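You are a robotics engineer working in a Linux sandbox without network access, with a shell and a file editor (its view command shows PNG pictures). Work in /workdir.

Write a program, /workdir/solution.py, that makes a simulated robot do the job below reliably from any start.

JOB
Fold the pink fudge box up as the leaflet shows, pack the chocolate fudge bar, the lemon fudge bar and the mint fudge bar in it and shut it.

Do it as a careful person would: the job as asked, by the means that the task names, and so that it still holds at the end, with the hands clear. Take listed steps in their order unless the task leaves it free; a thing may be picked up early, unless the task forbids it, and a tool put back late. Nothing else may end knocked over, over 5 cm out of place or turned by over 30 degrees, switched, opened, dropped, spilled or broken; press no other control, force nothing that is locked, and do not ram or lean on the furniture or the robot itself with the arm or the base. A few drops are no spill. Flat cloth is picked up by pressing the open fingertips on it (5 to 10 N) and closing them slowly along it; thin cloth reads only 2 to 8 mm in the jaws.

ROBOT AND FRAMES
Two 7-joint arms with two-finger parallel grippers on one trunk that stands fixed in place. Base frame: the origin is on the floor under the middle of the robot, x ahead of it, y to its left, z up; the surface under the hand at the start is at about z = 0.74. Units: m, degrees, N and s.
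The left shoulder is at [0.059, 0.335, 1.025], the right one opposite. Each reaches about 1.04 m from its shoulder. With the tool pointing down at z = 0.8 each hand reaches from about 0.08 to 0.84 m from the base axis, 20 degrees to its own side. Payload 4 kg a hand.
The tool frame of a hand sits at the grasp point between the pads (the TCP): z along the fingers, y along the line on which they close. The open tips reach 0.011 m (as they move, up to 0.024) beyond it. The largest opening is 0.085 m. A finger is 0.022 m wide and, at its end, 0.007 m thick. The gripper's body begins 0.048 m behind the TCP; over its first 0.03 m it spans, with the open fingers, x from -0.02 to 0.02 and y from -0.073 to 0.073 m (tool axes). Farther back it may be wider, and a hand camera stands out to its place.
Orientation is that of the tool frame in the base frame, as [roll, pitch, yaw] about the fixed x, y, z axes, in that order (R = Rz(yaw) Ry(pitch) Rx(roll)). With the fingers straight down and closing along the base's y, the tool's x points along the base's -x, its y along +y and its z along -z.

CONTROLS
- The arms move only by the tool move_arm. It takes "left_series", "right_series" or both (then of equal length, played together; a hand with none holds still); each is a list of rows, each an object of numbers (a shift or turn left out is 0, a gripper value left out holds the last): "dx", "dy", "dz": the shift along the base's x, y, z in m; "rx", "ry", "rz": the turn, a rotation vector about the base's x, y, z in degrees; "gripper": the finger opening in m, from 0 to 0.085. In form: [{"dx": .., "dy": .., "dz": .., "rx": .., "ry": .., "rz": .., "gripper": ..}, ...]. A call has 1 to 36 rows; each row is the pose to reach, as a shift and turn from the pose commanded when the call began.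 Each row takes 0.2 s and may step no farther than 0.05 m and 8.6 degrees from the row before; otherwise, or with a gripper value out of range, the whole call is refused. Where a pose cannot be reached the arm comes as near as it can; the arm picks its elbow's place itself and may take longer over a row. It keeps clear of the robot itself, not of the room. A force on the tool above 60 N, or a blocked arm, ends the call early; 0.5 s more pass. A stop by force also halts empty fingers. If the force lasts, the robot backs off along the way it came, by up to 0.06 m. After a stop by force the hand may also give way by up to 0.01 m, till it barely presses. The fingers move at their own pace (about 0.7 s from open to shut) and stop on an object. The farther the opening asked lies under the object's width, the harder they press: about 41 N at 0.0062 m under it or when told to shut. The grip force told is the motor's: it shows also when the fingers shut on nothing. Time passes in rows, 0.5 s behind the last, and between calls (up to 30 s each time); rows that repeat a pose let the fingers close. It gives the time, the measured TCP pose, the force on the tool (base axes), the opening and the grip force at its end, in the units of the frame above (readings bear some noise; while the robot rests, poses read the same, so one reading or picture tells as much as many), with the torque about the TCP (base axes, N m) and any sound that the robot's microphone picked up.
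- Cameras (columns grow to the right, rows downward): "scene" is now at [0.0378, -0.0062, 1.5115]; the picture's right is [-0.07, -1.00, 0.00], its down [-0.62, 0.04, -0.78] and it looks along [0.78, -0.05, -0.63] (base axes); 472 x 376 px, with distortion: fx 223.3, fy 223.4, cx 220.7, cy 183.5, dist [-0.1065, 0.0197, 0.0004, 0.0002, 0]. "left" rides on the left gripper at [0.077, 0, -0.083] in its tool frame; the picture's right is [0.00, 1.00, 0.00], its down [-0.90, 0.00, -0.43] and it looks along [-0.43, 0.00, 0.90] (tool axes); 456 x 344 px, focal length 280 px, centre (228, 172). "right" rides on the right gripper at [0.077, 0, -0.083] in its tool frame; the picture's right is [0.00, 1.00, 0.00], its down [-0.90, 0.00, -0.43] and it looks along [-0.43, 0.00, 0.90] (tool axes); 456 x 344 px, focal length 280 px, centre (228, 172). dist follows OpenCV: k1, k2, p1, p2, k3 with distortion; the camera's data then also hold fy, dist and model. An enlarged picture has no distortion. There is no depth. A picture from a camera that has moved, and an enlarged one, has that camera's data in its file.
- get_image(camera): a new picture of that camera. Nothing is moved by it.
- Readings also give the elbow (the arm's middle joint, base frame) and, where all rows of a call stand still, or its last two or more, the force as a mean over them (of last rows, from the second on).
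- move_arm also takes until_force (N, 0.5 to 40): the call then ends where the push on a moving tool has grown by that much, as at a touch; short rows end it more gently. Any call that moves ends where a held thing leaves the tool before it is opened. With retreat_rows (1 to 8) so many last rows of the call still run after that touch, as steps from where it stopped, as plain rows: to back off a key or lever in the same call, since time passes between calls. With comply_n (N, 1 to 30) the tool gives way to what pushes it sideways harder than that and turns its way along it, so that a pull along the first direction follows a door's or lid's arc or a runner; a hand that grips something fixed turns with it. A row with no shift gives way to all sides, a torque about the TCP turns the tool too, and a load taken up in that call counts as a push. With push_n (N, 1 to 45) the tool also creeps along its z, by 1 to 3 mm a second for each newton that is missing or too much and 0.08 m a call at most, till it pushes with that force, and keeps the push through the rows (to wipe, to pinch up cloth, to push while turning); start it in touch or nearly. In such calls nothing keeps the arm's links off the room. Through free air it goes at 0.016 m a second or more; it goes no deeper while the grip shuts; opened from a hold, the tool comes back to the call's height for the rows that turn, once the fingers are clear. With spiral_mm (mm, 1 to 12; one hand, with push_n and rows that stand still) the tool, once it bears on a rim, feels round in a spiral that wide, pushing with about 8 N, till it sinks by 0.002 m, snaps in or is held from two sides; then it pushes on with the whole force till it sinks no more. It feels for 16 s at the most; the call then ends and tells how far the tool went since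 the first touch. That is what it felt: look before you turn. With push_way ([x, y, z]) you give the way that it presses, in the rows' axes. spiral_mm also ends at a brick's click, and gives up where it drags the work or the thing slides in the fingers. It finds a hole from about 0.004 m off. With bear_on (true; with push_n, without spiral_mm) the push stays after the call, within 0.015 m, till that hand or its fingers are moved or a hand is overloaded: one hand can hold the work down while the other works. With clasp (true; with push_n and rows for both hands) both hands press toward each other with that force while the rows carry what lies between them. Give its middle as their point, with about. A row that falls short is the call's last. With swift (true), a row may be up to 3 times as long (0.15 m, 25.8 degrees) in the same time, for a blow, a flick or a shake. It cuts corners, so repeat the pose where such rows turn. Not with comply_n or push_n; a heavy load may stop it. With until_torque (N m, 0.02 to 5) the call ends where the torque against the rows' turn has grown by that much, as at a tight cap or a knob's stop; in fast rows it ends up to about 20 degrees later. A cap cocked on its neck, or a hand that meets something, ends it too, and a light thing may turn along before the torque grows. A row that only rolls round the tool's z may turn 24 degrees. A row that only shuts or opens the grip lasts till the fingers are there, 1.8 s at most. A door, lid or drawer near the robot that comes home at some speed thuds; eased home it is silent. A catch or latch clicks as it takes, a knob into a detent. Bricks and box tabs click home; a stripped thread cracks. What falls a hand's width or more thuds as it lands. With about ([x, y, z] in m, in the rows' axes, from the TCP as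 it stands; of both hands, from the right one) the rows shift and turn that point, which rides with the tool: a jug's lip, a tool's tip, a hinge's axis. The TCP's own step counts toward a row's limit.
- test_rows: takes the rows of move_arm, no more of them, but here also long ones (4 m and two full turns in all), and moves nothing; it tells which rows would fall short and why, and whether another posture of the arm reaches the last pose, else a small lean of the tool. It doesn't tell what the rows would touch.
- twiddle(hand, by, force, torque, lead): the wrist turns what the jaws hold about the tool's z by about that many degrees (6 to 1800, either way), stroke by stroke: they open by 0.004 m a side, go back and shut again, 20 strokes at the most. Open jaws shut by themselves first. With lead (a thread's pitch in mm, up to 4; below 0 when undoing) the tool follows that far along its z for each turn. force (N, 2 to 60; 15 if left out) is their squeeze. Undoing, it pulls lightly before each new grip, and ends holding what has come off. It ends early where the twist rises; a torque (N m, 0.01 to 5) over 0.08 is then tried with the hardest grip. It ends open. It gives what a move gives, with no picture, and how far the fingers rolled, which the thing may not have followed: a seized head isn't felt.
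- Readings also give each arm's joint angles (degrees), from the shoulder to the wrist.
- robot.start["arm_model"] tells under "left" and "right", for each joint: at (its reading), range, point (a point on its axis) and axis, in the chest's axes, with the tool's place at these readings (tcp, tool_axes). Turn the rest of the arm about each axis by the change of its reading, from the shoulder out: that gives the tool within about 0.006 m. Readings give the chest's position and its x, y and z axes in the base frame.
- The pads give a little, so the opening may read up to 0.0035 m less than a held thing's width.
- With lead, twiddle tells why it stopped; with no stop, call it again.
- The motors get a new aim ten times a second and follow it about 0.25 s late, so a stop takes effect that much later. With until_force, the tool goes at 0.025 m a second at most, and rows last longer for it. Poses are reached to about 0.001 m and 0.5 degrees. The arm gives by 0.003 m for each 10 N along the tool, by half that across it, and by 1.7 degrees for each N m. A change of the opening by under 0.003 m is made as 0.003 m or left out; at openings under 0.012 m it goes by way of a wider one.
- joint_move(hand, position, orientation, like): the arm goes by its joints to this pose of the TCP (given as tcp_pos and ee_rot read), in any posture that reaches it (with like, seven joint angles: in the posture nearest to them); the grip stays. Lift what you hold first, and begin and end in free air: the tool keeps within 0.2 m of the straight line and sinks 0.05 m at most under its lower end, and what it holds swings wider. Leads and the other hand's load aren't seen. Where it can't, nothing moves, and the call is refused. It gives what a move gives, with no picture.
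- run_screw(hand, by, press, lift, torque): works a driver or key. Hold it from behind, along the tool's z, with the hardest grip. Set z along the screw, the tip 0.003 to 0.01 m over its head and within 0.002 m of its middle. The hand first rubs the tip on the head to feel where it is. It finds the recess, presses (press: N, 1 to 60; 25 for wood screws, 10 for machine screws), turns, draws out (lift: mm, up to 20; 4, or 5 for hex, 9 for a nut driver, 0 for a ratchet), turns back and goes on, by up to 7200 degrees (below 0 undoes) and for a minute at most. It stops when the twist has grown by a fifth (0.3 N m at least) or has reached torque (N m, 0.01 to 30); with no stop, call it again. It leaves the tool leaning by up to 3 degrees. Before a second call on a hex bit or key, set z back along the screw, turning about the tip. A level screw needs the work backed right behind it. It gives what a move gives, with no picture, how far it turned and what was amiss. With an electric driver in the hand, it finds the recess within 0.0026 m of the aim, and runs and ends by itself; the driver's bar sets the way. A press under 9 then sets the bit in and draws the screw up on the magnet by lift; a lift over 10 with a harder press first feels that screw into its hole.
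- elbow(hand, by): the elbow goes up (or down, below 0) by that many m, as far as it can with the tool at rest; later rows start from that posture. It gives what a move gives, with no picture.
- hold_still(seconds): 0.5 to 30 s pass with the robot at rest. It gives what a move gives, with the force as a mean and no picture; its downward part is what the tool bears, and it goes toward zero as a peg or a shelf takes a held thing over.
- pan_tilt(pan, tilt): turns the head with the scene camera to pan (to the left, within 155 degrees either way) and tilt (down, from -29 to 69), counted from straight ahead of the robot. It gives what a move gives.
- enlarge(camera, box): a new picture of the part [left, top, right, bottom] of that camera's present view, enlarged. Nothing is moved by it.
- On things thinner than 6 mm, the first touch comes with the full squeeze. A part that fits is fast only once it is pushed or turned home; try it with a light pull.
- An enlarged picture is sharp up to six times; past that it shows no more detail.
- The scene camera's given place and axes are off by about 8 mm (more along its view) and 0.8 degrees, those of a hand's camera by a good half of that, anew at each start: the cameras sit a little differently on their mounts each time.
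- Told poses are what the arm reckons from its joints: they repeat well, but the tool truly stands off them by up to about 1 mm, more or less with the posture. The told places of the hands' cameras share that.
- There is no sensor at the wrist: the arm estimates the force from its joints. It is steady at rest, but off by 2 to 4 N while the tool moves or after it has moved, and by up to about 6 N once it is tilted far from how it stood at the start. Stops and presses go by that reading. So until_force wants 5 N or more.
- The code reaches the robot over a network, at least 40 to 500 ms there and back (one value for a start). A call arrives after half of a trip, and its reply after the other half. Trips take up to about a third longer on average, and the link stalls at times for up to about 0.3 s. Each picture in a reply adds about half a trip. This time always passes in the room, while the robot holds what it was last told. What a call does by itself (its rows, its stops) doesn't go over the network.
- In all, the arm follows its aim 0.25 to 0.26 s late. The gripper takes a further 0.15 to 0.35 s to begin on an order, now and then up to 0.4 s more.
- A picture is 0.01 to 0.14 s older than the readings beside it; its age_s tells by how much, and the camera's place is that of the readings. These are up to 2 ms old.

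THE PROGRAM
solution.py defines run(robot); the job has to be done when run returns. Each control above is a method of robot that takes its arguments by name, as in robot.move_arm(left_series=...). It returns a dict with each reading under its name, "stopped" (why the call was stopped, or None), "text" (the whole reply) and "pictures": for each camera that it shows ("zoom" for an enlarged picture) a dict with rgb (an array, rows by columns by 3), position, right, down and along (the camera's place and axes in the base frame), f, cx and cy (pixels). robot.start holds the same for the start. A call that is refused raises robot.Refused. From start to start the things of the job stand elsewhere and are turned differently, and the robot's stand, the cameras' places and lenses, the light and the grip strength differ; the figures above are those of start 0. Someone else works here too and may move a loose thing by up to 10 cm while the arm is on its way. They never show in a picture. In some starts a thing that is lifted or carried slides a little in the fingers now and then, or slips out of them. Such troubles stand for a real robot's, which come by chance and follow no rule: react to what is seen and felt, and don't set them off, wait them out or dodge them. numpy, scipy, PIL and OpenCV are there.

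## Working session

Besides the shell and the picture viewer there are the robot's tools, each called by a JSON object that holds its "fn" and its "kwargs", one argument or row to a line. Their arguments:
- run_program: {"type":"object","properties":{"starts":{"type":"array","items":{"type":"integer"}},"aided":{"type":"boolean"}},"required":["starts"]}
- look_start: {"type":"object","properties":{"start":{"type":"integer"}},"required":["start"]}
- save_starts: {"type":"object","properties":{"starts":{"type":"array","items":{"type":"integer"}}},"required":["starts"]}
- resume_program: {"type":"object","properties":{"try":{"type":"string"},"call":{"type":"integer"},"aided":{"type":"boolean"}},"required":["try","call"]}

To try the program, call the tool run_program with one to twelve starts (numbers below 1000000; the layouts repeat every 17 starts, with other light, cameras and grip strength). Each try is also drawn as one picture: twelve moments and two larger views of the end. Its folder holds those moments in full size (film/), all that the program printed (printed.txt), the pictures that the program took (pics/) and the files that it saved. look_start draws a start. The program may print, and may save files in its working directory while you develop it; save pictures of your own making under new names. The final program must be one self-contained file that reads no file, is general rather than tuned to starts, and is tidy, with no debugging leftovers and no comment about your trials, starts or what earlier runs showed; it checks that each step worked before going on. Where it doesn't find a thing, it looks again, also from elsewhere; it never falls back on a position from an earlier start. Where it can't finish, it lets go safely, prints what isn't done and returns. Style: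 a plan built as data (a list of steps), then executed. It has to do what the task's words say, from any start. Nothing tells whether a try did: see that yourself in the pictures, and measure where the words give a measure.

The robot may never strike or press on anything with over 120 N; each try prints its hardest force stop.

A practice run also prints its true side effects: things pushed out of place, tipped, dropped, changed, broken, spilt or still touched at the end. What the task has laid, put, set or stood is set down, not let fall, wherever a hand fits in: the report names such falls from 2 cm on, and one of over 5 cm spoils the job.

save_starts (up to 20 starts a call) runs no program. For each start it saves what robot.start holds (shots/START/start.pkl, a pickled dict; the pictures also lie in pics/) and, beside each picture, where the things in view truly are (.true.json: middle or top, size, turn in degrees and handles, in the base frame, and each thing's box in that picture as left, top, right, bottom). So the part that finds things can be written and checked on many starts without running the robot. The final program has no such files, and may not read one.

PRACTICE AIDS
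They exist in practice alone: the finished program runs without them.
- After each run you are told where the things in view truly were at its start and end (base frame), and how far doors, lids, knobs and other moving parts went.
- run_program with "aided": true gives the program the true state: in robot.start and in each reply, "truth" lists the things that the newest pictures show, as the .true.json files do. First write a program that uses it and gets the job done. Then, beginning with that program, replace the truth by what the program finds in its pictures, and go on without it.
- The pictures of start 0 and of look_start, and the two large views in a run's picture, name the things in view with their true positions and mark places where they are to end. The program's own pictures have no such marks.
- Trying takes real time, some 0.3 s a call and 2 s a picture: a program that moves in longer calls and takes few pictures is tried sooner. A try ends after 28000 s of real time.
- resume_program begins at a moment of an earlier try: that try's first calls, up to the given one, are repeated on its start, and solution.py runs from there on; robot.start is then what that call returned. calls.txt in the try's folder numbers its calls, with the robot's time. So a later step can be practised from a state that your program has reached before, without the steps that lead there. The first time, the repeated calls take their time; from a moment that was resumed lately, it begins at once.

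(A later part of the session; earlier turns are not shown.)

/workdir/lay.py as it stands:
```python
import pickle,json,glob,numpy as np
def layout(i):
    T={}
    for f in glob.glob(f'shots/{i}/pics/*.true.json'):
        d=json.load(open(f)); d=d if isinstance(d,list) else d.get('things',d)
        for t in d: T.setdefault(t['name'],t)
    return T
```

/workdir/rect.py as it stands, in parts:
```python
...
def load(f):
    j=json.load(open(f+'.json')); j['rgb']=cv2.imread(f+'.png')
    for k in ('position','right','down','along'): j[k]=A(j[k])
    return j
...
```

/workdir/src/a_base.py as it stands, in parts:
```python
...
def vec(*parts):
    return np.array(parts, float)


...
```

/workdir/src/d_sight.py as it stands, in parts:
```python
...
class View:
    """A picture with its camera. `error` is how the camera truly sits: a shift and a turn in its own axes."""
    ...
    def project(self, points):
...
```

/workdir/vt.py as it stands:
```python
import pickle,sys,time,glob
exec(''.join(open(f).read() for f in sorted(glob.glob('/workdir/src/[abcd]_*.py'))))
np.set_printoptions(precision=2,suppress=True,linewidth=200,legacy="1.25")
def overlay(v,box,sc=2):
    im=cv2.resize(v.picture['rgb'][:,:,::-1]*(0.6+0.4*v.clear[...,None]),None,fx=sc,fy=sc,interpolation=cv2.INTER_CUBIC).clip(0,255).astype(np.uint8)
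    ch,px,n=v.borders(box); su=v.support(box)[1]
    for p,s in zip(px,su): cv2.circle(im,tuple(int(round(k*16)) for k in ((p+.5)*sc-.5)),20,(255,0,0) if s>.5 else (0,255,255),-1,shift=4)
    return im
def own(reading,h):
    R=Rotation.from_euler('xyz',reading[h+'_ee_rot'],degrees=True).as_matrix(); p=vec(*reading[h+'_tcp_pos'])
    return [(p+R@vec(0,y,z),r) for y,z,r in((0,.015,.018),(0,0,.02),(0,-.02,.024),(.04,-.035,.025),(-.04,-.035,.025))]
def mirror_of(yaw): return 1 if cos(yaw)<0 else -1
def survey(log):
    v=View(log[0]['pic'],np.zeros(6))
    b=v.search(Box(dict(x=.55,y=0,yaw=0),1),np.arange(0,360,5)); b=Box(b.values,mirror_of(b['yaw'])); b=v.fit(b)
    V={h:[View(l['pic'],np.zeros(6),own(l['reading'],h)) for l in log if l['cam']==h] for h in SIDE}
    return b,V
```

View /workdir/v/plan.png

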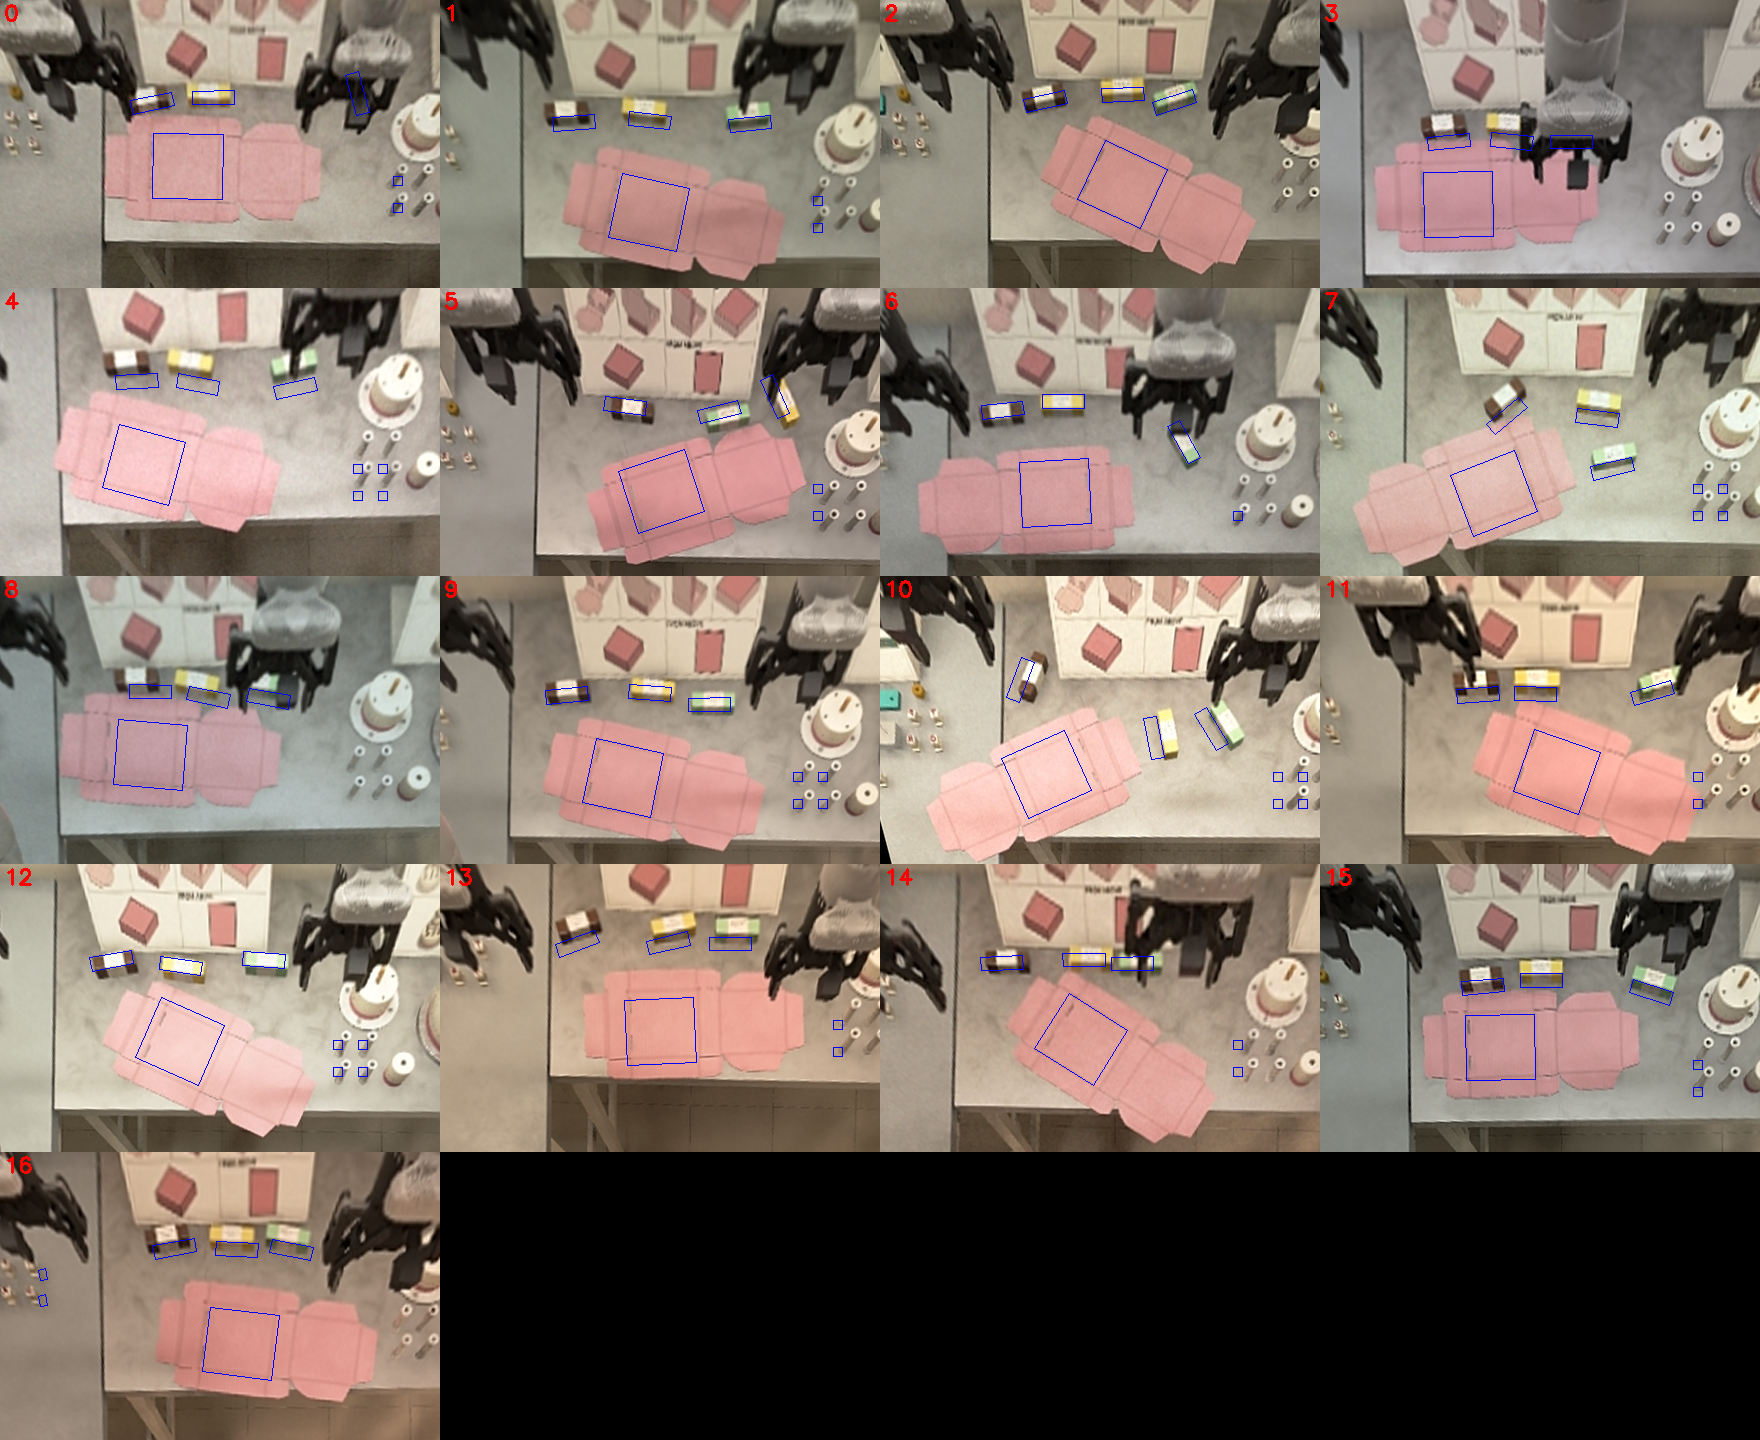

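```bash
cd /workdir; cat > t5.py <<'E'
from vt import *
from lay import layout
for i in range(17):
    T=layout(i); t=T['pink fudge box']
    s=f"{i:2d} box {t['centre'][0]:.3f} {t['centre'][1]:.3f} {t['yaw']:6.1f} |"
    for n in('chocolate','lemon','mint'):
        b=T[n+' fudge bar']; s+=f" {b['centre'][0]:.2f},{b['centre'][1]:.2f},{b['yaw']:.0f}"
    oth=[(n,np.round(v['centre'][:2],2).tolist()) for n,v in T.items() if 'fudge' not in n and 'centre' in v and abs(v['centre'][1])<.52 and v['centre'][0]<.8]
    oth.sort(key=lambda o:abs(o[1][1]))
    print(s,'|',[(n[:12],p) for n,p in oth[:3]])
print(layout(16).keys())
E
python3 t5.py; ls runs | tail -5; cat runs/044_start16/printed.txt | tail -70; tail -3 runs/044_start16/calls.txt
```

```text
 0 box 0.633 0.130  179.0 | 0.79,0.22,-78 0.81,0.07,-89 0.82,-0.29,15 | [('cake pillar', [0.53, -0.4])]
 1 box 0.518 0.077  168.0 | 0.74,0.26,-86 0.75,0.08,-96 0.74,-0.18,96 | [('cake pillar', [0.55, -0.34])]
 2 box 0.589 -0.007  155.0 | 0.80,0.19,-78 0.81,-0.01,-88 0.79,-0.14,-72 | []
 3 box 0.539 0.253 -179.0 | 0.69,0.28,-85 0.70,0.12,-95 0.69,-0.03,-90 | []
 4 box 0.607 0.240  165.0 | 0.82,0.26,-87 0.81,0.10,-101 0.80,-0.14,103 | [('cake pillar', [0.53, -0.3])]
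 5 box 0.541 0.046 -162.0 | 0.76,0.14,-97 0.78,-0.24,-156 0.74,-0.10,-76 | [('cake pillar', [0.55, -0.34])]
 6 box 0.537 0.161    3.0 | 0.74,0.29,-84 0.77,0.14,-90 0.67,-0.16,-151 | [('cake pillar', [0.48, -0.3])]
 7 box 0.537 0.165   21.0 | 0.73,0.13,130 0.72,-0.09,83 0.60,-0.13,103 | [('cake pillar', [0.48, -0.34])]
 8 box 0.602 0.224  175.0 | 0.76,0.22,-91 0.75,0.08,-102 0.74,-0.07,-100 | []
 9 box 0.545 0.142  168.0 | 0.75,0.28,-85 0.76,0.07,-94 0.73,-0.07,-89 | [('cake pillar', [0.55, -0.3])]
10 box 0.554 0.184   24.0 | 0.79,0.25,-21 0.65,-0.09,-169 0.67,-0.23,-148 | [('cake pillar', [0.48, -0.4])]
11 box 0.560 0.008  161.0 | 0.75,0.20,-86 0.76,0.06,-91 0.76,-0.23,-73 | [('cake pillar', [0.48, -0.34])]
12 box 0.606 0.150  156.0 | 0.81,0.32,-80 0.80,0.15,-98 0.81,-0.06,-94 | [('cake pillar', [0.53, -0.24])]
13 box 0.631 0.049 -177.0 | 0.85,0.26,-70 0.85,0.03,103 0.85,-0.12,-90 | [('cake pillar', [0.58, -0.4])]
14 box 0.611 0.097  148.0 | 0.80,0.29,-88 0.81,0.09,-90 0.80,-0.03,-89 | [('cake pillar', [0.53, -0.3])]
15 box 0.592 0.148 -179.0 | 0.74,0.19,-85 0.76,0.04,-90 0.73,-0.23,-108 | [('cake pillar', [0.55, -0.34])]
16 box 0.571 -0.003  173.0 | 0.81,0.16,-80 0.81,0.01,-93 0.81,-0.13,-101 | [('letter o til', [0.68, 0.49]), ('letter t til', [0.74, 0.49])]
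dict_keys(['pink fudge box', 'chocolate fudge bar', 'pink fudge box inside', 'lemon fudge bar', 'mint fudge bar', 'pink fudge box inner wall', 'pink fudge box wall top', 'pink fudge box right front ear', 'pink fudge box front wall', 'letter o tile', 'pink fudge box right lid wing', 'pink fudge box right back ear', 'pink fudge box left front ear', 'pink fudge box lid', 'letter t tile', 'pink fudge box back wall'])
045_start4
045_start7
046_start4
046_start7
046_start8
[4] held  box [0. 0. 1.] 172.0 0 
[7] edge tip [-131.5  252.2    2.2] g 19.9 F [-15.3  -0.1  -1.7] box [-1.  1.  1.] 172.0 0 llw=2
[9] top tip [-61.  249.9  13.2] g 20.3 F [-0.1  0.4  3.4] box [-2.  1.  1.] 172.0 0 llw=160
[10] rel tip [-138.2  249.9   99.9] g 19.9 F [ 1.6  1.  -0.8] box [-2.  1.  1.] 172.0 0 llw=94
[13] edge tip [126.8 252.7  -1.7] g 20.3 F [11.3  4.6  3.7] box [-2.  2.  2.] 172.0 0 llw=94
[14] edge tip [124.7 252.5  -1.6] g 20.3 F [15.1  4.9  3.9] box [-3.  2.  2.] 173.0 0 llw=94
[16] top tip [ 50.6 249.4  14. ] g 20.3 F [1.9 0.7 3.6] box [-4.  1.  1.] 173.0 0 rlw=159 llw=94
[17] rel tip [137.6 250.1 100.9] g 20.3 F [-0.3  3.1 -1.4] box [-4.  1.  1.] 173.0 0 rlw=93 llw=94
[20] edge tip [ -1.  354.2   0.4] g 20.3 F [ 3.5 16.3  7.5] box [0. 0. 1.] 173.0 0 rlw=93 llw=94
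[22] top tip [ -1.2 305.3  30.3] g 20.3 F [1.1 4.9 1.2] box [0. 0. 1.] 173.0 0 flap=104 rlw=93 llw=94
[23] rel tip [ -0.2 361.8 100.7] g 20.3 F [ 0.9  0.4 -0.9] box [0. 0. 1.] 173.0 0 rlw=93 llw=94 flap=56
resync [ 0.      0.0005 -0.0246]
[27] free  box [ 2. -1.  1.] 173.0 0 flap=56 llw=94 rlw=93
[29] grip tip [ 78.6 235.2  20.2] g 2.7 F [ 3.6  0.9 -1. ] box [ 0. -1.  1.] 173.0 0 rlw=90 flap=56 llw=94
[31] top tip [ 78.  132.9 143.7] g 2.7 F [-1.   2.3 -1.4] box [-0. -5.  2.] 172.0 0 rlw=89 lid=6 flap=56 llw=94 bw=58
[32] rel tip [ 79.1 214.  184.1] g 40.2 F [ 1.   0.8 -1.1] box [ 1. -2.  1.] 173.0 0 rlw=90 flap=56 llw=94 bw=14
[36] under tip [  0.4 286.1  25.1] g 0.0 F [ 4.3  1.2 -1.6] box [0. 0. 1.] 173.0 0 flap=56 llw=94 rlw=90 bw=15
[37] 90 tip [ -0.1  96.9 171.2] g 0.0 F [ 4.3  1.8 -1.8] box [0. 0. 1.] 173.0 0 flap=56 lid=9 llw=94 rlw=90 bw=84
[38] 60 tip [ -0.6 -26.2 120.3] g 0.0 F [ 4.6  1.6 -1. ] box [0. 0. 1.] 173.0 0 lid=59 flap=56 llw=94 rlw=90 bw=90
[42] on tip [  0.  -86.1 116. ] g 20.3 F [-1.5 -1.4  0.2] box [0. 0. 1.] 173.0 0 flap=62 lid=61 llw=94 rlw=90 bw=90
[46] behind tip [-0.5 98.5 25.7] g 60.5 F [3.3 0.5 0.3] box [0. 0. 1.] 173.0 0 bw=90 flap=62 lid=61 llw=94 rlw=90
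[48] in tip [  0.  -69.6 106. ] g 20.3 F [ 1.  -5.3  0.3] box [-1. -0.  1.] 173.0 0 bw=84 flap=104 lid=68 rlw=90 llw=94
[48]  tip [ -0.7 100.5  25.4] g 60.5 F [ 3.5  4.  -0.3] box [-1. -0.  1.] 173.0 0 bw=84 flap=104 lid=68 rlw=90 llw=94
[50] down tip [ -0.  -79.5  60. ] g 20.3 F [-1.3 -5.   1.6] box [-1. -0.  1.] 173.0 0 bw=86 flap=109 lid=82 rlw=90 llw=92
[50]  tip [-0.7 99.5 25.4] g 60.5 F [ 3.1  3.1 -0.2] box [-1. -0.  1.] 173.0 0 bw=86 flap=109 lid=82 rlw=90 llw=92
[52] off tip [  0.8 -95.   57.6] g 20.3 F [ 0.  -1.8  0.2] box [-1. -1.  1.] 173.0 0 bw=87 flap=92 lid=82 llw=92 rlw=90
[53] over tip [  0.7 -55.1  95.7] g 20.3 F [-0.4 -3.   0. ] box [-1. -1.  1.] 173.0 0 bw=87 flap=92 lid=82 rlw=90 llw=92
[54] press tip [  0.4 -55.2  54.6] g 20.3 F [-0.4 -2.6  0.9] box [-1. -1.  1.] 173.0 0 bw=88 flap=87 lid=93 rlw=90 llw=92
[56] rel tip [ -0.1 -55.  150.5] g 20.3 F [-1.2 -2.5 -0.4] box [-1. -1.  1.] 173.0 0 bw=88 lid=93 llw=92 rlw=90 flap=86
[57] free  box [-1. -1.  1.] 173.0 0 lid=93 flap=86 bw=88 rlw=90 llw=92
[58] end tip [  0.4 -55.2 150.3] g 20.3 F [-1.7 -2.  -0.8] box [-1. -1.  1.] 173.0 0 lid=93 flap=86 bw=88 rlw=90 llw=92
[59] end tip [  0.4 -55.2 150.3] g 20.3 F [-1.5 -1.8 -0.7] box [-1. -1.  1.] 173.0 0 lid=93 flap=86 bw=88 rlw=90 llw=92
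216 613.4 s hold_still
217 644.0 s hold_still
218 644.1 s enlarge
```

```bash
cd /workdir; cat runs/041_start16/printed.txt | head -40; cat runs/029_start16/solution.py; cat runs/035_start16/solution.py;  cat runs/037_start16/printed.txt; cat runs/038_start16/printed.txt; cat runs/036_start16/printed.txt
```

```text
[4] shift tip [  30.3 -172.5  121.5] g 40.6 F [-1.5 -2.1 -1.2] box [ 30. -89.   1.] 172.0 0 
[8] grip tip [81.2 25.2 20.1] g 2.7 F [-1.2  1.   0.4] box [-1. -0.  2.] 172.0 0 
[10] top tip [81.5 89.  68.3] g 2.7 F [ 6.  -1.5 -1. ] box [ 0. 64. 88.] 172.0 75 bw=72 lid=3
[12] rel tip [ 81.4  25.3 222.3] g 40.2 F [-1.2  0.8 -1.3] box [0. 0. 1.] 172.0 0 bw=27
chocolate fudge bar (32, 'left', -80.0, 4, 20)
[17] grip tip [-239.  -104.3    9.3] g 34.7 F [-1.4 -1.6  0.2] box [0. 0. 1.] 172.0 0 
[-1.5  0.5 -0.6] 17.1 {'name': 'chocolate fudge bar', 'centre': [0.807, 0.162, 0.822], 'size': [0.105, 0.034, 0.026], 'yaw': -80.0, 'tilt': 0, 'foot_top_z': [0.809, 0.836]}
[22] set tip [ -1.7 -30.8  12.5] g 34.3 F [-0.3 -2.6  2.9] box [0. 0. 1.] 172.0 0 bw=27
[23] rel tip [ -1.3 -30.9 132.5] g 41.7 F [-1.3 -3.1  0.8] box [0. 0. 1.] 172.0 0 bw=27
[ 0.0002 -0.0303  0.016 ] -9.0 0
lemon fudge bar (61, 'right', 87.0, -12, 25)
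[28] grip tip [-259.    46.7   10.9] g 34.7 F [2.6 1.3 2.1] box [0. 0. 1.] 172.0 0 bw=27
[-0.7  1.  -4.2] 15.0 {'name': 'lemon fudge bar', 'centre': [0.806, 0.006, 0.82], 'size': [0.105, 0.034, 0.026], 'yaw': -93.0, 'tilt': 7, 'foot_top_z': [0.805, 0.835]}
[33] set tip [-4.5 11.  30.9] g 33.1 F [ 6.   7.7 28.7] box [0. 0. 1.] 172.0 0 bw=27
[34] rel tip [ -1.1  13.4 133.1] g 42.9 F [1.5 1.1 0.2] box [0. 0. 1.] 172.0 0 bw=27
[-0.0022  0.0158  0.016 ] 173.0 0
mint fudge bar (31, 'right', 79.0, -2, 25)
[39] grip tip [-276.3  181.4    9.3] g 32.8 F [ 3.5  0.4 -2.3] box [0. 0. 1.] 172.0 0 
[-0.5 -0.2  0.4] 8.9 {'name': 'mint fudge bar', 'centre': [0.805, -0.129, 0.822], 'size': [0.105, 0.034, 0.026], 'yaw': -101.0, 'tilt': 1, 'foot_top_z': [0.809, 0.836]}
[44] set tip [-3.2 54.9 25.2] g 32.4 F [ 6.2  5.1 23.2] box [0. 0. 1.] 172.0 0 bw=27
[45] rel tip [ -1.3  57.  132.8] g 42.1 F [ 0.9  1.4 -0.1] box [0. 0. 1.] 172.0 0 bw=27
[-0.0019  0.0563  0.016 ] 172.0 0
[52] held  box [-0.  1.  1.] 172.0 0 
[55] edge tip [125.5 251.9   0.5] g 19.9 F [9.7 2.2 3.3] box [-2.  1.  1.] 173.0 0 
[57] top tip [ 58.5 250.8  13.8] g 19.9 F [1.  0.7 0. ] box [-2.  1.  1.] 173.0 0 
[58] rel tip [128.6 250.1 101.2] g 19.9 F [-0.3  2.1 -2.1] box [-2.  1.  1.] 173.0 0 
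[61] edge tip [-130.2  251.6    3.9] g 19.9 F [-14.2   1.1  -0.9] box [-0.  1.  1.] 173.0 0 llw=4
[63] top tip [-61.7 250.4  18.9] g 19.9 F [-0.7  3.   2.1] box [-1.  1.  1.] 173.0 0 llw=148
[64] rel tip [-127.5  251.3  100.4] g 19.9 F [ 0.2  2.2 -2.1] box [-1.  1.  1.] 173.0 0 llw=87
[67] edge tip [ -0.3 354.6   0.6] g 20.3 F [ 2.  15.7  3. ] box [0. 0. 1.] 173.0 0 llw=87
[69] top tip [ -0.4 280.9   7.1] g 20.3 F [4.6 6.  9.8] box [0. 0. 2.] 173.0 0 flap=172 llw=87
[70] rel tip [  1.1 352.1 100.5] g 19.9 F [ 0.4  2.  -0.1] box [0. 0. 1.] 173.0 0 llw=87 flap=102
resync [-0.0012  0.0008 -0.0232]
[77] free  box [0. 0. 1.] 173.0 0 flap=102 llw=87
[81] under tip [  0.4 292.7  12.9] g 0.0 F [ 2.9  3.6 -1.4] box [ 0. -1.  1.] 173.0 0 flap=136 llw=87
[82] 50 tip [  0.2 224.1 145.3] g 0.0 F [ 4.6  0.6 -1.2] box [0. 0. 1.] 173.0 0 flap=102 llw=87
[83] 90 tip [  0.2  97.8 191.6] g 0.0 F [ 4.6  2.2 -2.5] box [0. 0. 1.] 173.0 0 bw=5 llw=87
[84] 20 tip [  0.1  47.8 184.1] g 0.0 F [ 4.   1.  -0.5] box [0. 0. 1.] 173.0 0 bw=5 llw=87
[85] 40 tip [  0.5   4.4 159.3] g 0.0 F [ 2.3  1.1 -0.7] box [0. 0. 1.] 173.0 0 bw=5
[87] 55 tip [  0.2 -21.1 132.4] g 0.0 F [ 3.   0.5 -2.2] box [0. 0. 1.] 173.0 0 bw=5
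import sys
sys.path.insert(0,'/workdir')
from dev import *
def run(robot):
    b=Job(robot)
    b.held=(b.F,0,0)
    b.unhold(); b.park(b.F,-0.2); b.locate()
    b.hold(b.K,0,0.02,25)
    b.ear(b.F,1,-1); b.ear(b.F,-1,-1); b.park(b.F,-0.2); b.snap('d'); b.locate()
    b.front1(); b.front2(); b.unhold(); b.st('end')
import sys
sys.path.insert(0,'/workdir')
from dev import *
def run(robot):
    b=Job(robot); b.held=(b.K,0,0); b.only=('fw','wt','iw','rs','ls','bw')
    b.unhold(); b.mv(b.K,(b.W(0.12,0.42,0.25),)); b.front1(); b.locate(); b.hold(b.K,0,0.02,25); b.locate(); b.front2(); b.unhold(); b.st('end')
[2] 155 tip [  0.1 -75.1  13. ] g 26.9 F [-2.  -0.7  2.3] box [-1. -0.  1.] 172.0 0 iw=58 fw=89 wt=97 ls=90 rs=90
  STOP stopped in row 3 (left hand): the held thing left the tool; the comman
  STOP stopped in row 1 (left hand): the held thing left the tool; the comman
[5] 0.024 tip [  0.1 -76.7  16.1] g 24.6 F [-1.1 -2.  -0.5] box [-1. -0.  1.] 172.0 0 iw=61 wt=97 fw=89 ls=90 rs=90

[6] 0.02 tip [ -0.1 -78.1  18.6] g 21.8 F [ 1.1 -2.6 -3.4] box [-1. -0.  1.] 172.0 0 wt=96 iw=63 fw=89 ls=90 rs=90

[7] 0.016 tip [ -0.6 -79.   19.9] g 20.3 F [-0.6  0.5 -6.9] box [-1. -1.  1.] 172.0 0 wt=93 iw=68 fw=89 ls=90 rs=90

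[8] 0.012 tip [ -0.3 -82.3  23. ] g 15.6 F [-1.9 -1.9 -8.7] box [-1. -1.  1.] 172.0 0 wt=77 iw=91 fw=89 ls=89 rs=88

[9] 0.008 tip [  0.3 -85.3  26.7] g 9.7 F [-1.8 -4.7 -7.4] box [-1. -2.  1.] 172.0 0 wt=74 iw=107 fw=90 ls=88 rs=88

[10] 0.0 tip [ -0.1 -85.3  27.1] g 9.7 F [ -3.3  -4.3 -11.1] box [-2. -2.  2.] 172.0 0 wt=73 iw=107 fw=90 ls=88 rs=88

[12] down tip [ -0.2 -85.2  26.6] g 9.7 F [ 6.  -6.2 17. ] box [-2. -2.  1.] 172.0 0 wt=74 iw=107 fw=90 ls=88 rs=88

[13] open tip [ -0.2 -85.   26. ] g 11.7 F [-1.8 -1.9 -0.2] box [-2. -2.  1.] 172.0 0 wt=76 iw=103 fw=90 ls=88 rs=88

[15] rel tip [  0.2 -83.6 114.8] g 40.6 F [-0.3 -2.3 -1.1] box [-2. -2.  1.] 172.0 0 wt=76 ls=89 rs=89 iw=102 fw=90
[3] 0.05 tip [ -0.6 -81.6  54.9] g 0.0 F [ 1.8 -1.2  9.5] box [0. 0. 1.] 172.0 0 wt=81 iw=98 fw=90 ls=89 rs=89
heard: click, click []
[4] 0.045 tip [ -0.8 -80.7  54.5] g 0.0 F [ 4.5 -1.4 17.2] box [0. 0. 1.] 172.0 0 wt=82 iw=97 fw=90 ls=89 rs=89
 []
[5] 0.04 tip [ -1.  -80.6  54. ] g 0.0 F [ 6.7 -1.4 23.6] box [0. 0. 1.] 172.0 0 wt=87 iw=92 fw=90 ls=89 rs=89
 []
[6] 0.035 tip [ -0.9 -80.3  53.7] g 0.0 F [ 9.5 -2.3 31.8] box [0. 0. 1.] 172.0 0 wt=90 iw=89 fw=90 ls=89 rs=89
 []
[8] rel tip [  0.  -81.5  99.5] g 0.0 F [-1.6 -1.7 -0.3] box [-1. -0.  1.] 172.0 0 wt=92 ls=90 rs=90 iw=87 fw=89
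resync [-0.0053 -0.0033 -0.0227]
[15] end  box [3. 2. 1.] 172.0 0 wt=92 rs=90
[3] under tip [   0.2 -173.1   29.2] g 19.9 F [-1.7 -1.7 -1. ] box [-1. -1.  1.] 172.0 0 fw=38 rs=87 ls=81
[4] 90 tip [ -0.2 -98.7  83.7] g 19.9 F [-2.  -3.3 -0.1] box [-1. -1.  1.] 172.0 0 iw=2 wt=3 fw=88 rs=87 ls=81
[5] 45 tip [ -1.1 -76.   79.1] g 19.9 F [ 0.  -6.6  2.7] box [-1. -1.  1.] 172.0 0 iw=12 wt=31 fw=91 rs=87 ls=81
[7] 95 tip [ -1.3 -63.6  57.7] g 19.9 F [-0.  -4.2  4.6] box [-2. -1.  1.] 172.0 0 iw=18 wt=74 fw=91 ls=87 rs=87
[9] rel tip [  -0.4 -159.    83.4] g 19.9 F [-2.  -0.9 -0.4] box [-2. -1.  1.] 172.0 0 iw=7 wt=41 ls=87 rs=87 fw=52
[11] near tip [  -1.3 -115.8   58.6] g 48.8 F [-2.1 -1.7  0.6] box [-2. -1.  1.] 172.0 0 wt=46 iw=7 fw=66 ls=87 rs=87
[13] up tip [ -1.3 -70.9  53. ] g 49.1 F [-0.9 -3.1  1.1] box [-2. -1.  1.] 172.0 0 wt=56 iw=10 fw=90 ls=87 rs=87
[15] ps90 tip [ -1.2 -68.3  46.9] g 46.4 F [-1.5 -1.8  3.9] box [-2. -1.  1.] 172.0 0 wt=73 iw=14 fw=91 ls=88 rs=88
[16] ps115 tip [ -1.1 -68.6  39.1] g 41.0 F [-1.1 -4.   3.9] box [-2. -1.  1.] 172.0 0 wt=93 iw=18 fw=91 ls=90 rs=90
  STOP stopped in row 10 (left hand): the held thing left the tool; the comma
[18] ps140 tip [ -1.3 -73.4  27.5] g 33.9 F [-1.3 -1.1  1.7] box [-2. -1.  1.] 172.0 0 wt=97 iw=38 fw=89 ls=90 rs=90
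[19] ps165 tip [ -0.8 -79.1  19.1] g 21.8 F [-1.1  2.1  6.8] box [-3. -1.  1.] 172.0 0 wt=97 iw=62 fw=89 ls=90 rs=90
[20] ps185 tip [ -1.  -80.3  19.4] g 19.5 F [ 1.1  3.3 10.6] box [-3. -1.  1.] 172.0 0 wt=88 iw=75 fw=89 ls=90 rs=90

[21] pinch tip [ -1.  -80.5  19.4] g 19.1 F [ 1.   3.4 10.4] box [-3. -1.  1.] 172.0 0 wt=87 iw=77 fw=89 ls=90 rs=90
[24] rel tip [ -0.7 -86.  115.4] g 40.6 F [-0.9 -1.4  0.1] box [-3. -1.  1.] 172.0 0 iw=43 ls=87 rs=87 wt=56 fw=52
resync [-0.0016 -0.0004 -0.0208]
[27] end  box [-1. -0.  1.] 172.0 0 iw=43 wt=56 fw=52 rs=87 ls=87
```

```bash
cd /workdir; python3 - <<'E'
from lay import *
import pickle,cv2
for i in (0,12,16):
    T=layout(i)
    for n,t in T.items():
        if 'fudge box ' not in n: print(i,n,{k:v for k,v in t.items() if k in('centre','size','top','yaw')})
ims=[]
for s in (4,7,8):
    m,log=pickle.load(open(f'runs/046_start{s}/log.pkl','rb'))
    ims.append(np.hstack([cv2.resize(log[k]['pic']['rgb'],(472,376)) for k in (0,1,3)]))
cv2.imwrite('v/m.png',np.vstack(ims)[:,:,::-1])
E
```

```text
0 pink fudge box {'centre': [0.633, 0.13, 0.741], 'size': [0.163, 0.173, 0.003], 'yaw': 179.0}
0 chocolate fudge bar {'centre': [0.792, 0.218, 0.753], 'size': [0.105, 0.034, 0.026], 'yaw': -78.0}
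0 lemon fudge bar {'centre': [0.806, 0.066, 0.753], 'size': [0.105, 0.034, 0.026], 'yaw': -89.0}
0 mint fudge bar {'centre': [0.816, -0.294, 0.753], 'size': [0.105, 0.034, 0.026], 'yaw': 15.0}
0 cake pillar {'centre': [0.53, -0.395, 0.767], 'size': [0.022, 0.022, 0.055], 'yaw': -90.0}
12 pink fudge box {'centre': [0.606, 0.15, 0.741], 'size': [0.163, 0.173, 0.003], 'yaw': 156.0}
12 chocolate fudge bar {'centre': [0.808, 0.321, 0.753], 'size': [0.105, 0.034, 0.026], 'yaw': -80.0}
12 lemon fudge bar {'centre': [0.795, 0.148, 0.753], 'size': [0.105, 0.034, 0.026], 'yaw': -98.0}
12 mint fudge bar {'centre': [0.81, -0.059, 0.753], 'size': [0.105, 0.034, 0.026], 'yaw': -94.0}
12 cake pillar {'centre': [0.53, -0.245, 0.767], 'size': [0.022, 0.022, 0.055], 'yaw': -90.0}
16 pink fudge box {'centre': [0.571, -0.003, 0.741], 'size': [0.163, 0.173, 0.003], 'yaw': 173.0}
16 chocolate fudge bar {'centre': [0.808, 0.163, 0.753], 'size': [0.105, 0.034, 0.026], 'yaw': -80.0}
16 lemon fudge bar {'centre': [0.806, 0.007, 0.753], 'size': [0.105, 0.034, 0.026], 'yaw': -93.0}
16 mint fudge bar {'centre': [0.805, -0.129, 0.753], 'size': [0.105, 0.034, 0.026], 'yaw': -101.0}
16 letter o tile {'centre': [0.678, 0.493, 0.753], 'size': [0.018, 0.027, 0.026], 'yaw': -81.0}
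16 letter t tile {'centre': [0.743, 0.493, 0.753], 'size': [0.018, 0.027, 0.026], 'yaw': -81.0}
```

View /workdir/v/m.png

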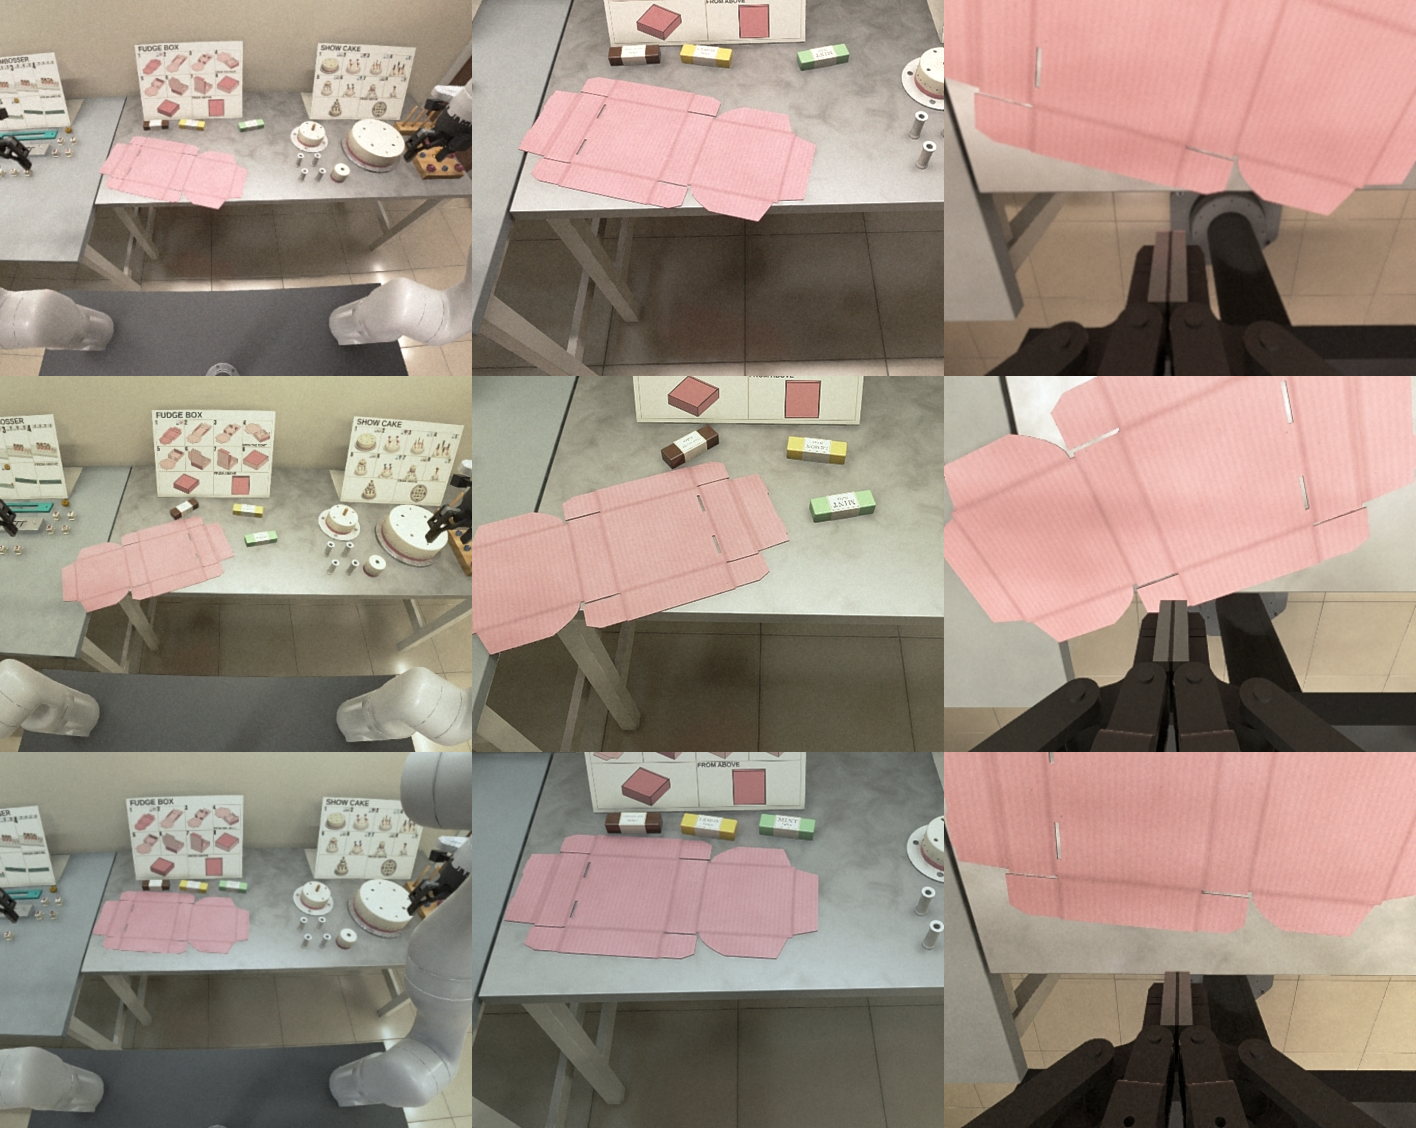

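```bash
cd /workdir; grep -h "hold(\|side(\|ear(" runs/02[5-8]*/solution.py runs/039*/solution.py; cat runs/027_start16/printed.txt | head -40; cat > t6.py <<'E'
from vt import *
m,log=pickle.load(open('runs/046_start8/log.pkl','rb'))
p=log[0]['pic']; v=View(p,np.zeros(6))
def ray(u,w):
    r=least_squares(lambda q: v.project(v.eye+v.axes@vec(q[0],q[1],1))-[u,w],[0,0]).x
    return v.axes@vec(*r,1)
def ont(u,w,z=.74):
    d=ray(u,w); return v.eye+d*(z-v.eye[2])/d[2]
a,b=ont(131,125),ont(238,127); print(a,b)
for z in np.arange(.8,1.15,.04):
    c,d=ont(126,45,z),ont(242,43,z); print(round(z,2),c,d,np.linalg.norm(c-d)/np.linalg.norm(a-b),np.degrees(np.arctan2((c+d-a-b)[0]/2,z-.74)))
print(log[1]['pic'].keys(),[ (log[k]['pic']['along'],log[k]['pic']['cx'],log[k]['pic']['f']) for k in (0,1,8)])
print(log[0]['reading'].keys())
E
python3 t6.py
```

```text
    b.hold(b.K,0,0.02,25)
    b.front2(); b.unhold(); b.st('end')
    b.hold(b.K,0,0.02,25)
    b.front2(); b.unhold(); b.st('end')
    b.hold(b.F,0,-0.02,-35)
    b.side(1); b.side(-1)
    b.ear(b.K,1,1); b.ear(b.K,-1,1); b.park(b.K,0.2)
    b.unhold(); b.park(b.F,-0.2); b.locate()
    b.hold(b.K,0,0.02,25)
    b.ear(b.F,1,-1); b.ear(b.F,-1,-1); b.park(b.F,-0.2); b.snap('d'); b.locate()
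    b.front1(); b.front2(); b.unhold(); b.st('end')
    b.hold(b.F,0,-0.02,-35)
    b.side(1); b.side(-1)
    b.ear(b.K,1,1); b.ear(b.K,-1,1); b.park(b.K,0.2)
    b.unhold(); b.park(b.F,-0.2); b.locate()
    b.hold(b.K,0,0.02,25)
    b.ear(b.F,1,-1); b.ear(b.F,-1,-1); b.park(b.F,-0.2); b.snap('d'); b.locate()
    b.front1(); b.front2(); b.unhold(); b.st('end')
    b.hold(b.F,0,0.21,-35)
    b.unhold(); b.park(b.F,-0.2); b.park(b.K,0.35); b.snap('a',(0,0.1,0.02),60); b.st('end')
 [-4.7  5.9 21.8] [-0.0007 -0.0194  0.0091]
[9] edge tip [139.   21.2  -1.1] g 20.3 F [9.9 2.  2.5] box [-4.  1.  1.] 173.0 0 
[11] top tip [57.9 18.9 22. ] g 19.5 F [ 6.5  0.3 10.8] box [-8.  0.  1.] 174.0 0 rs=145 rbe=-23 rfe=-23
  STOP stopped in row 3 (right hand): the held thing left the tool; the comma
[13] rel tip [125.6  19.9  99.4] g 18.7 F [ 1.8 -0.3  0.6] box [-8.  0.  1.] 174.0 0 rs=86 rfe=-9 rbe=-9
[16] edge tip [-143.6   25.5    2. ] g 18.3 F [-14.6   1.7  -0.2] box [-1.  1.  1.] 171.0 0 rs=85 rfe=-9 rbe=-9
[18] top tip [-61.8  21.1  23.1] g 19.1 F [-3.9  3.   9.4] box [1. 1. 1.] 171.0 0 ls=146 rs=85 lbe=-26 lfe=-26 rfe=-9 rbe=-9
[19] rel tip [-125.7   19.2   99.5] g 18.7 F [ 1.  -0.8  0.5] box [1. 1. 1.] 171.0 0 ls=86 rs=85 lfe=-11 rfe=-9 lbe=-11 rbe=-9
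[22] ear tip [50.1 51.2  9.3] g 0.0 F [-0.5  1.3  0.8] box [-11.  -7.   1.] 176.0 0 rbe=169 rs=81 ls=86 rfe=-9 lfe=-11 lbe=-11
[23] rel tip [ 46.3 108.6  89.5] g 0.0 F [1.1 0.4 0. ] box [-11.  -7.   1.] 176.0 0 rbe=100 ls=86 rs=80 rfe=-9 lfe=-11
[26] ear tip [-51.1  51.1   9.1] g 0.0 F [0.7 1.4 1.5] box [-11.  -6.   1.] 176.0 0 lbe=-8 ls=69 rs=80 rbe=100 rfe=-9 lfe=-8
[27] rel tip [-46.5 109.2  89.7] g 0.0 F [ 0.8 -0.1  0.1] box [-11.  -6.   1.] 176.0 0 rs=80 ls=69 lbe=-8 rfe=-9 rbe=100 lfe=-8
 [-9.6 -3.6 22.7] [-0.0009  0.0191  0.007 ]
[39] ear tip [ 41.4 -64.5   7.2] g 0.0 F [ -5.8 -23.1  21.5] box [-35.  45.   1.] 164.0 0 rfe=12 rs=90 rbe=99 ls=70 lfe=-9 lbe=-8
[40] rel tip [  46.7 -109.    75.3] g 0.0 F [ 0.7 -0.2  0.3] box [-33.  42.   1.] 163.0 0 rs=79 rfe=11 rbe=99 ls=70 lfe=-9 lbe=-8
[43] ear tip [-51.1 -55.2   2.9] g 0.0 F [ 2.9 -6.8 12.4] box [-33.  42.   1.] 163.0 0 rs=79 rfe=11 rbe=99 lfe=-9 ls=70 lbe=-8
[44] rel tip [ -45.2 -109.3   76.1] g 0.0 F [-0.6 -1.9 -0.7] box [-33.  41.   1.] 163.0 0 rs=79 rbe=99 rfe=11 ls=70 lfe=-9 lbe=-8
  STOP stopped in row 4 (left hand): the force on the tool passed its limit a
[50] probe tip [   0.1 -200.6    0.5] g 19.9 F [ 1.  -5.1  2.7] box [-0.  4.  1.] 163.0 0 rs=79 rbe=99 ls=70 rfe=11 lfe=-9 lbe=-8
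L 0.05188125373683383
[51] 36 tip [   0.4 -185.8   26.1] g 19.9 F [-0.9 -3.   0.4] box [0. 9. 1.] 163.0 0 rs=79 rbe=99 rfe=11 ls=70 lfe=-9 lbe=-8
[53] top tip [   0.3 -128.5   34.6] g 19.9 F [-1.1 -2.3  1. ] box [0. 9. 1.] 163.0 0 rs=79 rfe=11 rbe=99 lfe=-9 ls=70 lbe=-8
[55] down tip [  -1.6 -164.5    3.4] g 19.9 F [-2.  -5.8  4.9] box [0. 9. 1.] 163.0 0 rs=79 rbe=99 rfe=11 lfe=-9 ls=70 lbe=-8
[56] probe tip [  -1.7 -146.9    3.3] g 19.9 F [-0.4 -4.7  6.4] box [0. 9. 1.] 163.0 0 rs=79 rfe=11 rbe=99 lfe=-9 ls=70 lbe=-8
L 0.0493096829395603
[58] 90 tip [  0.5 -97.5  38.5] g 19.9 F [-0.9 -1.9 -0.1] box [0. 9. 1.] 163.0 0 rs=79 rfe=11 rbe=99 lfe=-9 ls=70 lbe=-8
[60] rel tip [   0.6 -159.9   99.2] g 19.9 F [-0.2 -0.6  0.3] box [0. 9. 1.] 163.0 0 rs=79 rbe=99 rfe=11 ls=70 lfe=-9 lbe=-8
[63] near tip [   0.4 -115.1   58.1] g 48.8 F [-0.8 -1.1 -0.6] box [0. 9. 1.] 163.0 0 rs=79 rfe=11 rbe=99 lfe=-9 ls=70 lbe=-8
[65] up tip [  0.3 -69.7  52.4] g 48.8 F [-1.8 -0.   0. ] box [0. 9. 1.] 163.0 0 rs=79 rfe=11 rbe=99 lfe=-9 ls=70 lbe=-8
[67] ps90 tip [  0.5 -67.4  45. ] g 46.0 F [-1.6 -1.6 -0.3] box [0. 9. 1.] 163.0 0 rs=79 rfe=11 rbe=99 lfe=-9 ls=70 lbe=-8
stops so far: 1, the hardest at 60 N[68] ps115 tip [  0.3 -67.6  36.8] g 40.2 F [-1.5 -2.1 -0.6] box [0. 9. 1.] 163.0 0 rs=79 rfe=11 rbe=99 lfe=-9 ls=70 lbe=-8
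stops so far: 1, the hardest at 60 N[69] ps140 tip [ -0.2 -71.4  25.2] g 33.9 F [-0.1 -0.9  0.2] box [0. 9. 1.] 163.0 0 rs=79 rfe=11 rbe=99 lfe=-9 ls=70 lbe=-8
stops so far: 1, the hardest at 60 N[70] ps165 tip [  0.1 -78.1  14.4] g 20.7 F [ 0.3 -1.8 -1. ] box [0. 9. 1.] 163.0 0 rs=79 rfe=11 rbe=99 lfe=-9 ls=70 lbe=-8
stops so far: 1, the hardest at 60 N[71] ps185 tip [  0.3 -83.5  12.1] g 9.7 F [-1.5 -1.5  0.8] box [0. 9. 1.] 163.0 0 rs=79 rfe=11 rbe=99 lfe=-9 ls=70 lbe=-8
stops so far: 1, the hardest at 60 Nstops so far: 1, the hardest at 60 N
[72] pinch tip [  0.3 -83.4  12.4] g 0.0 F [-1.6 -1.9  0.6] box [0. 9. 1.] 163.0 0 rs=79 rfe=11 rbe=99 lfe=-9 ls=70 lbe=-8
[75] rel tip [  0.3 -83.1 114.8] g 40.2 F [-0.3 -1.8 -0.7] box [0. 9. 1.] 163.0 0 rs=79 rbe=99 rfe=11 ls=70 lfe=-9 lbe=-8
[78] end  box [0. 9. 1.] 163.0 0 rs=79 rfe=11 lfe=-9 rbe=99 ls=70 lbe=-8
[0.83 0.37 0.74] [ 0.82 -0.07  0.74]
0.8 [1.39 0.49 0.8 ] [ 1.39 -0.11  0.8 ] 1.388692746755729 83.88642188190028
0.84 [1.31 0.47 0.84] [ 1.31 -0.11  0.84] 1.307813728307521 78.24836151235311
0.88 [1.23 0.44 0.88] [ 1.23 -0.1   0.88] 1.226934709859313 70.76435958621704
0.92 [1.15 0.41 0.92] [ 1.15 -0.09  0.92] 1.1460556914111053 60.775075376917
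0.96 [1.07 0.38 0.96] [ 1.07 -0.09  0.96] 1.065176672962897 47.75754601330995
1.0 [0.99 0.35 1.  ] [ 0.99 -0.08  1.  ] 0.9842976545146891 32.05085449969545
1.04 [0.91 0.32 1.04] [ 0.91 -0.07  1.04] 0.9034186360664812 15.51978960339995
1.08 [0.83 0.29 1.08] [ 0.83 -0.07  1.08] 0.8225396176182733 0.6455335561186217
1.12 [0.75 0.26 1.12] [ 0.75 -0.06  1.12] 0.7416605991700653 -11.258787821845589
dict_keys(['position', 'right', 'down', 'along', 'f', 'cx', 'cy', 'age_s', 'rgb']) [(array([ 0.57,  0.  , -0.82]), 220.7, 267.8), (array([ 0.57,  0.  , -0.82]), 290.6, 527.6), (array([ 0.57,  0.  , -0.82]), 368.9, 764.2)]
dict_keys(['stopped', 'text', 'time_s', 'left_tcp_pos', 'left_ee_rot', 'left_force', 'left_ft_torque', 'left_grip_width', 'left_grip_force', 'left_joint angles', 'left_elbow', 'right_tcp_pos', 'right_ee_rot', 'right_force', 'right_ft_torque', 'right_grip_width', 'right_grip_force', 'right_joint angles', 'right_elbow', 'chest position', 'chest axes', 'head pan, tilt'])
```

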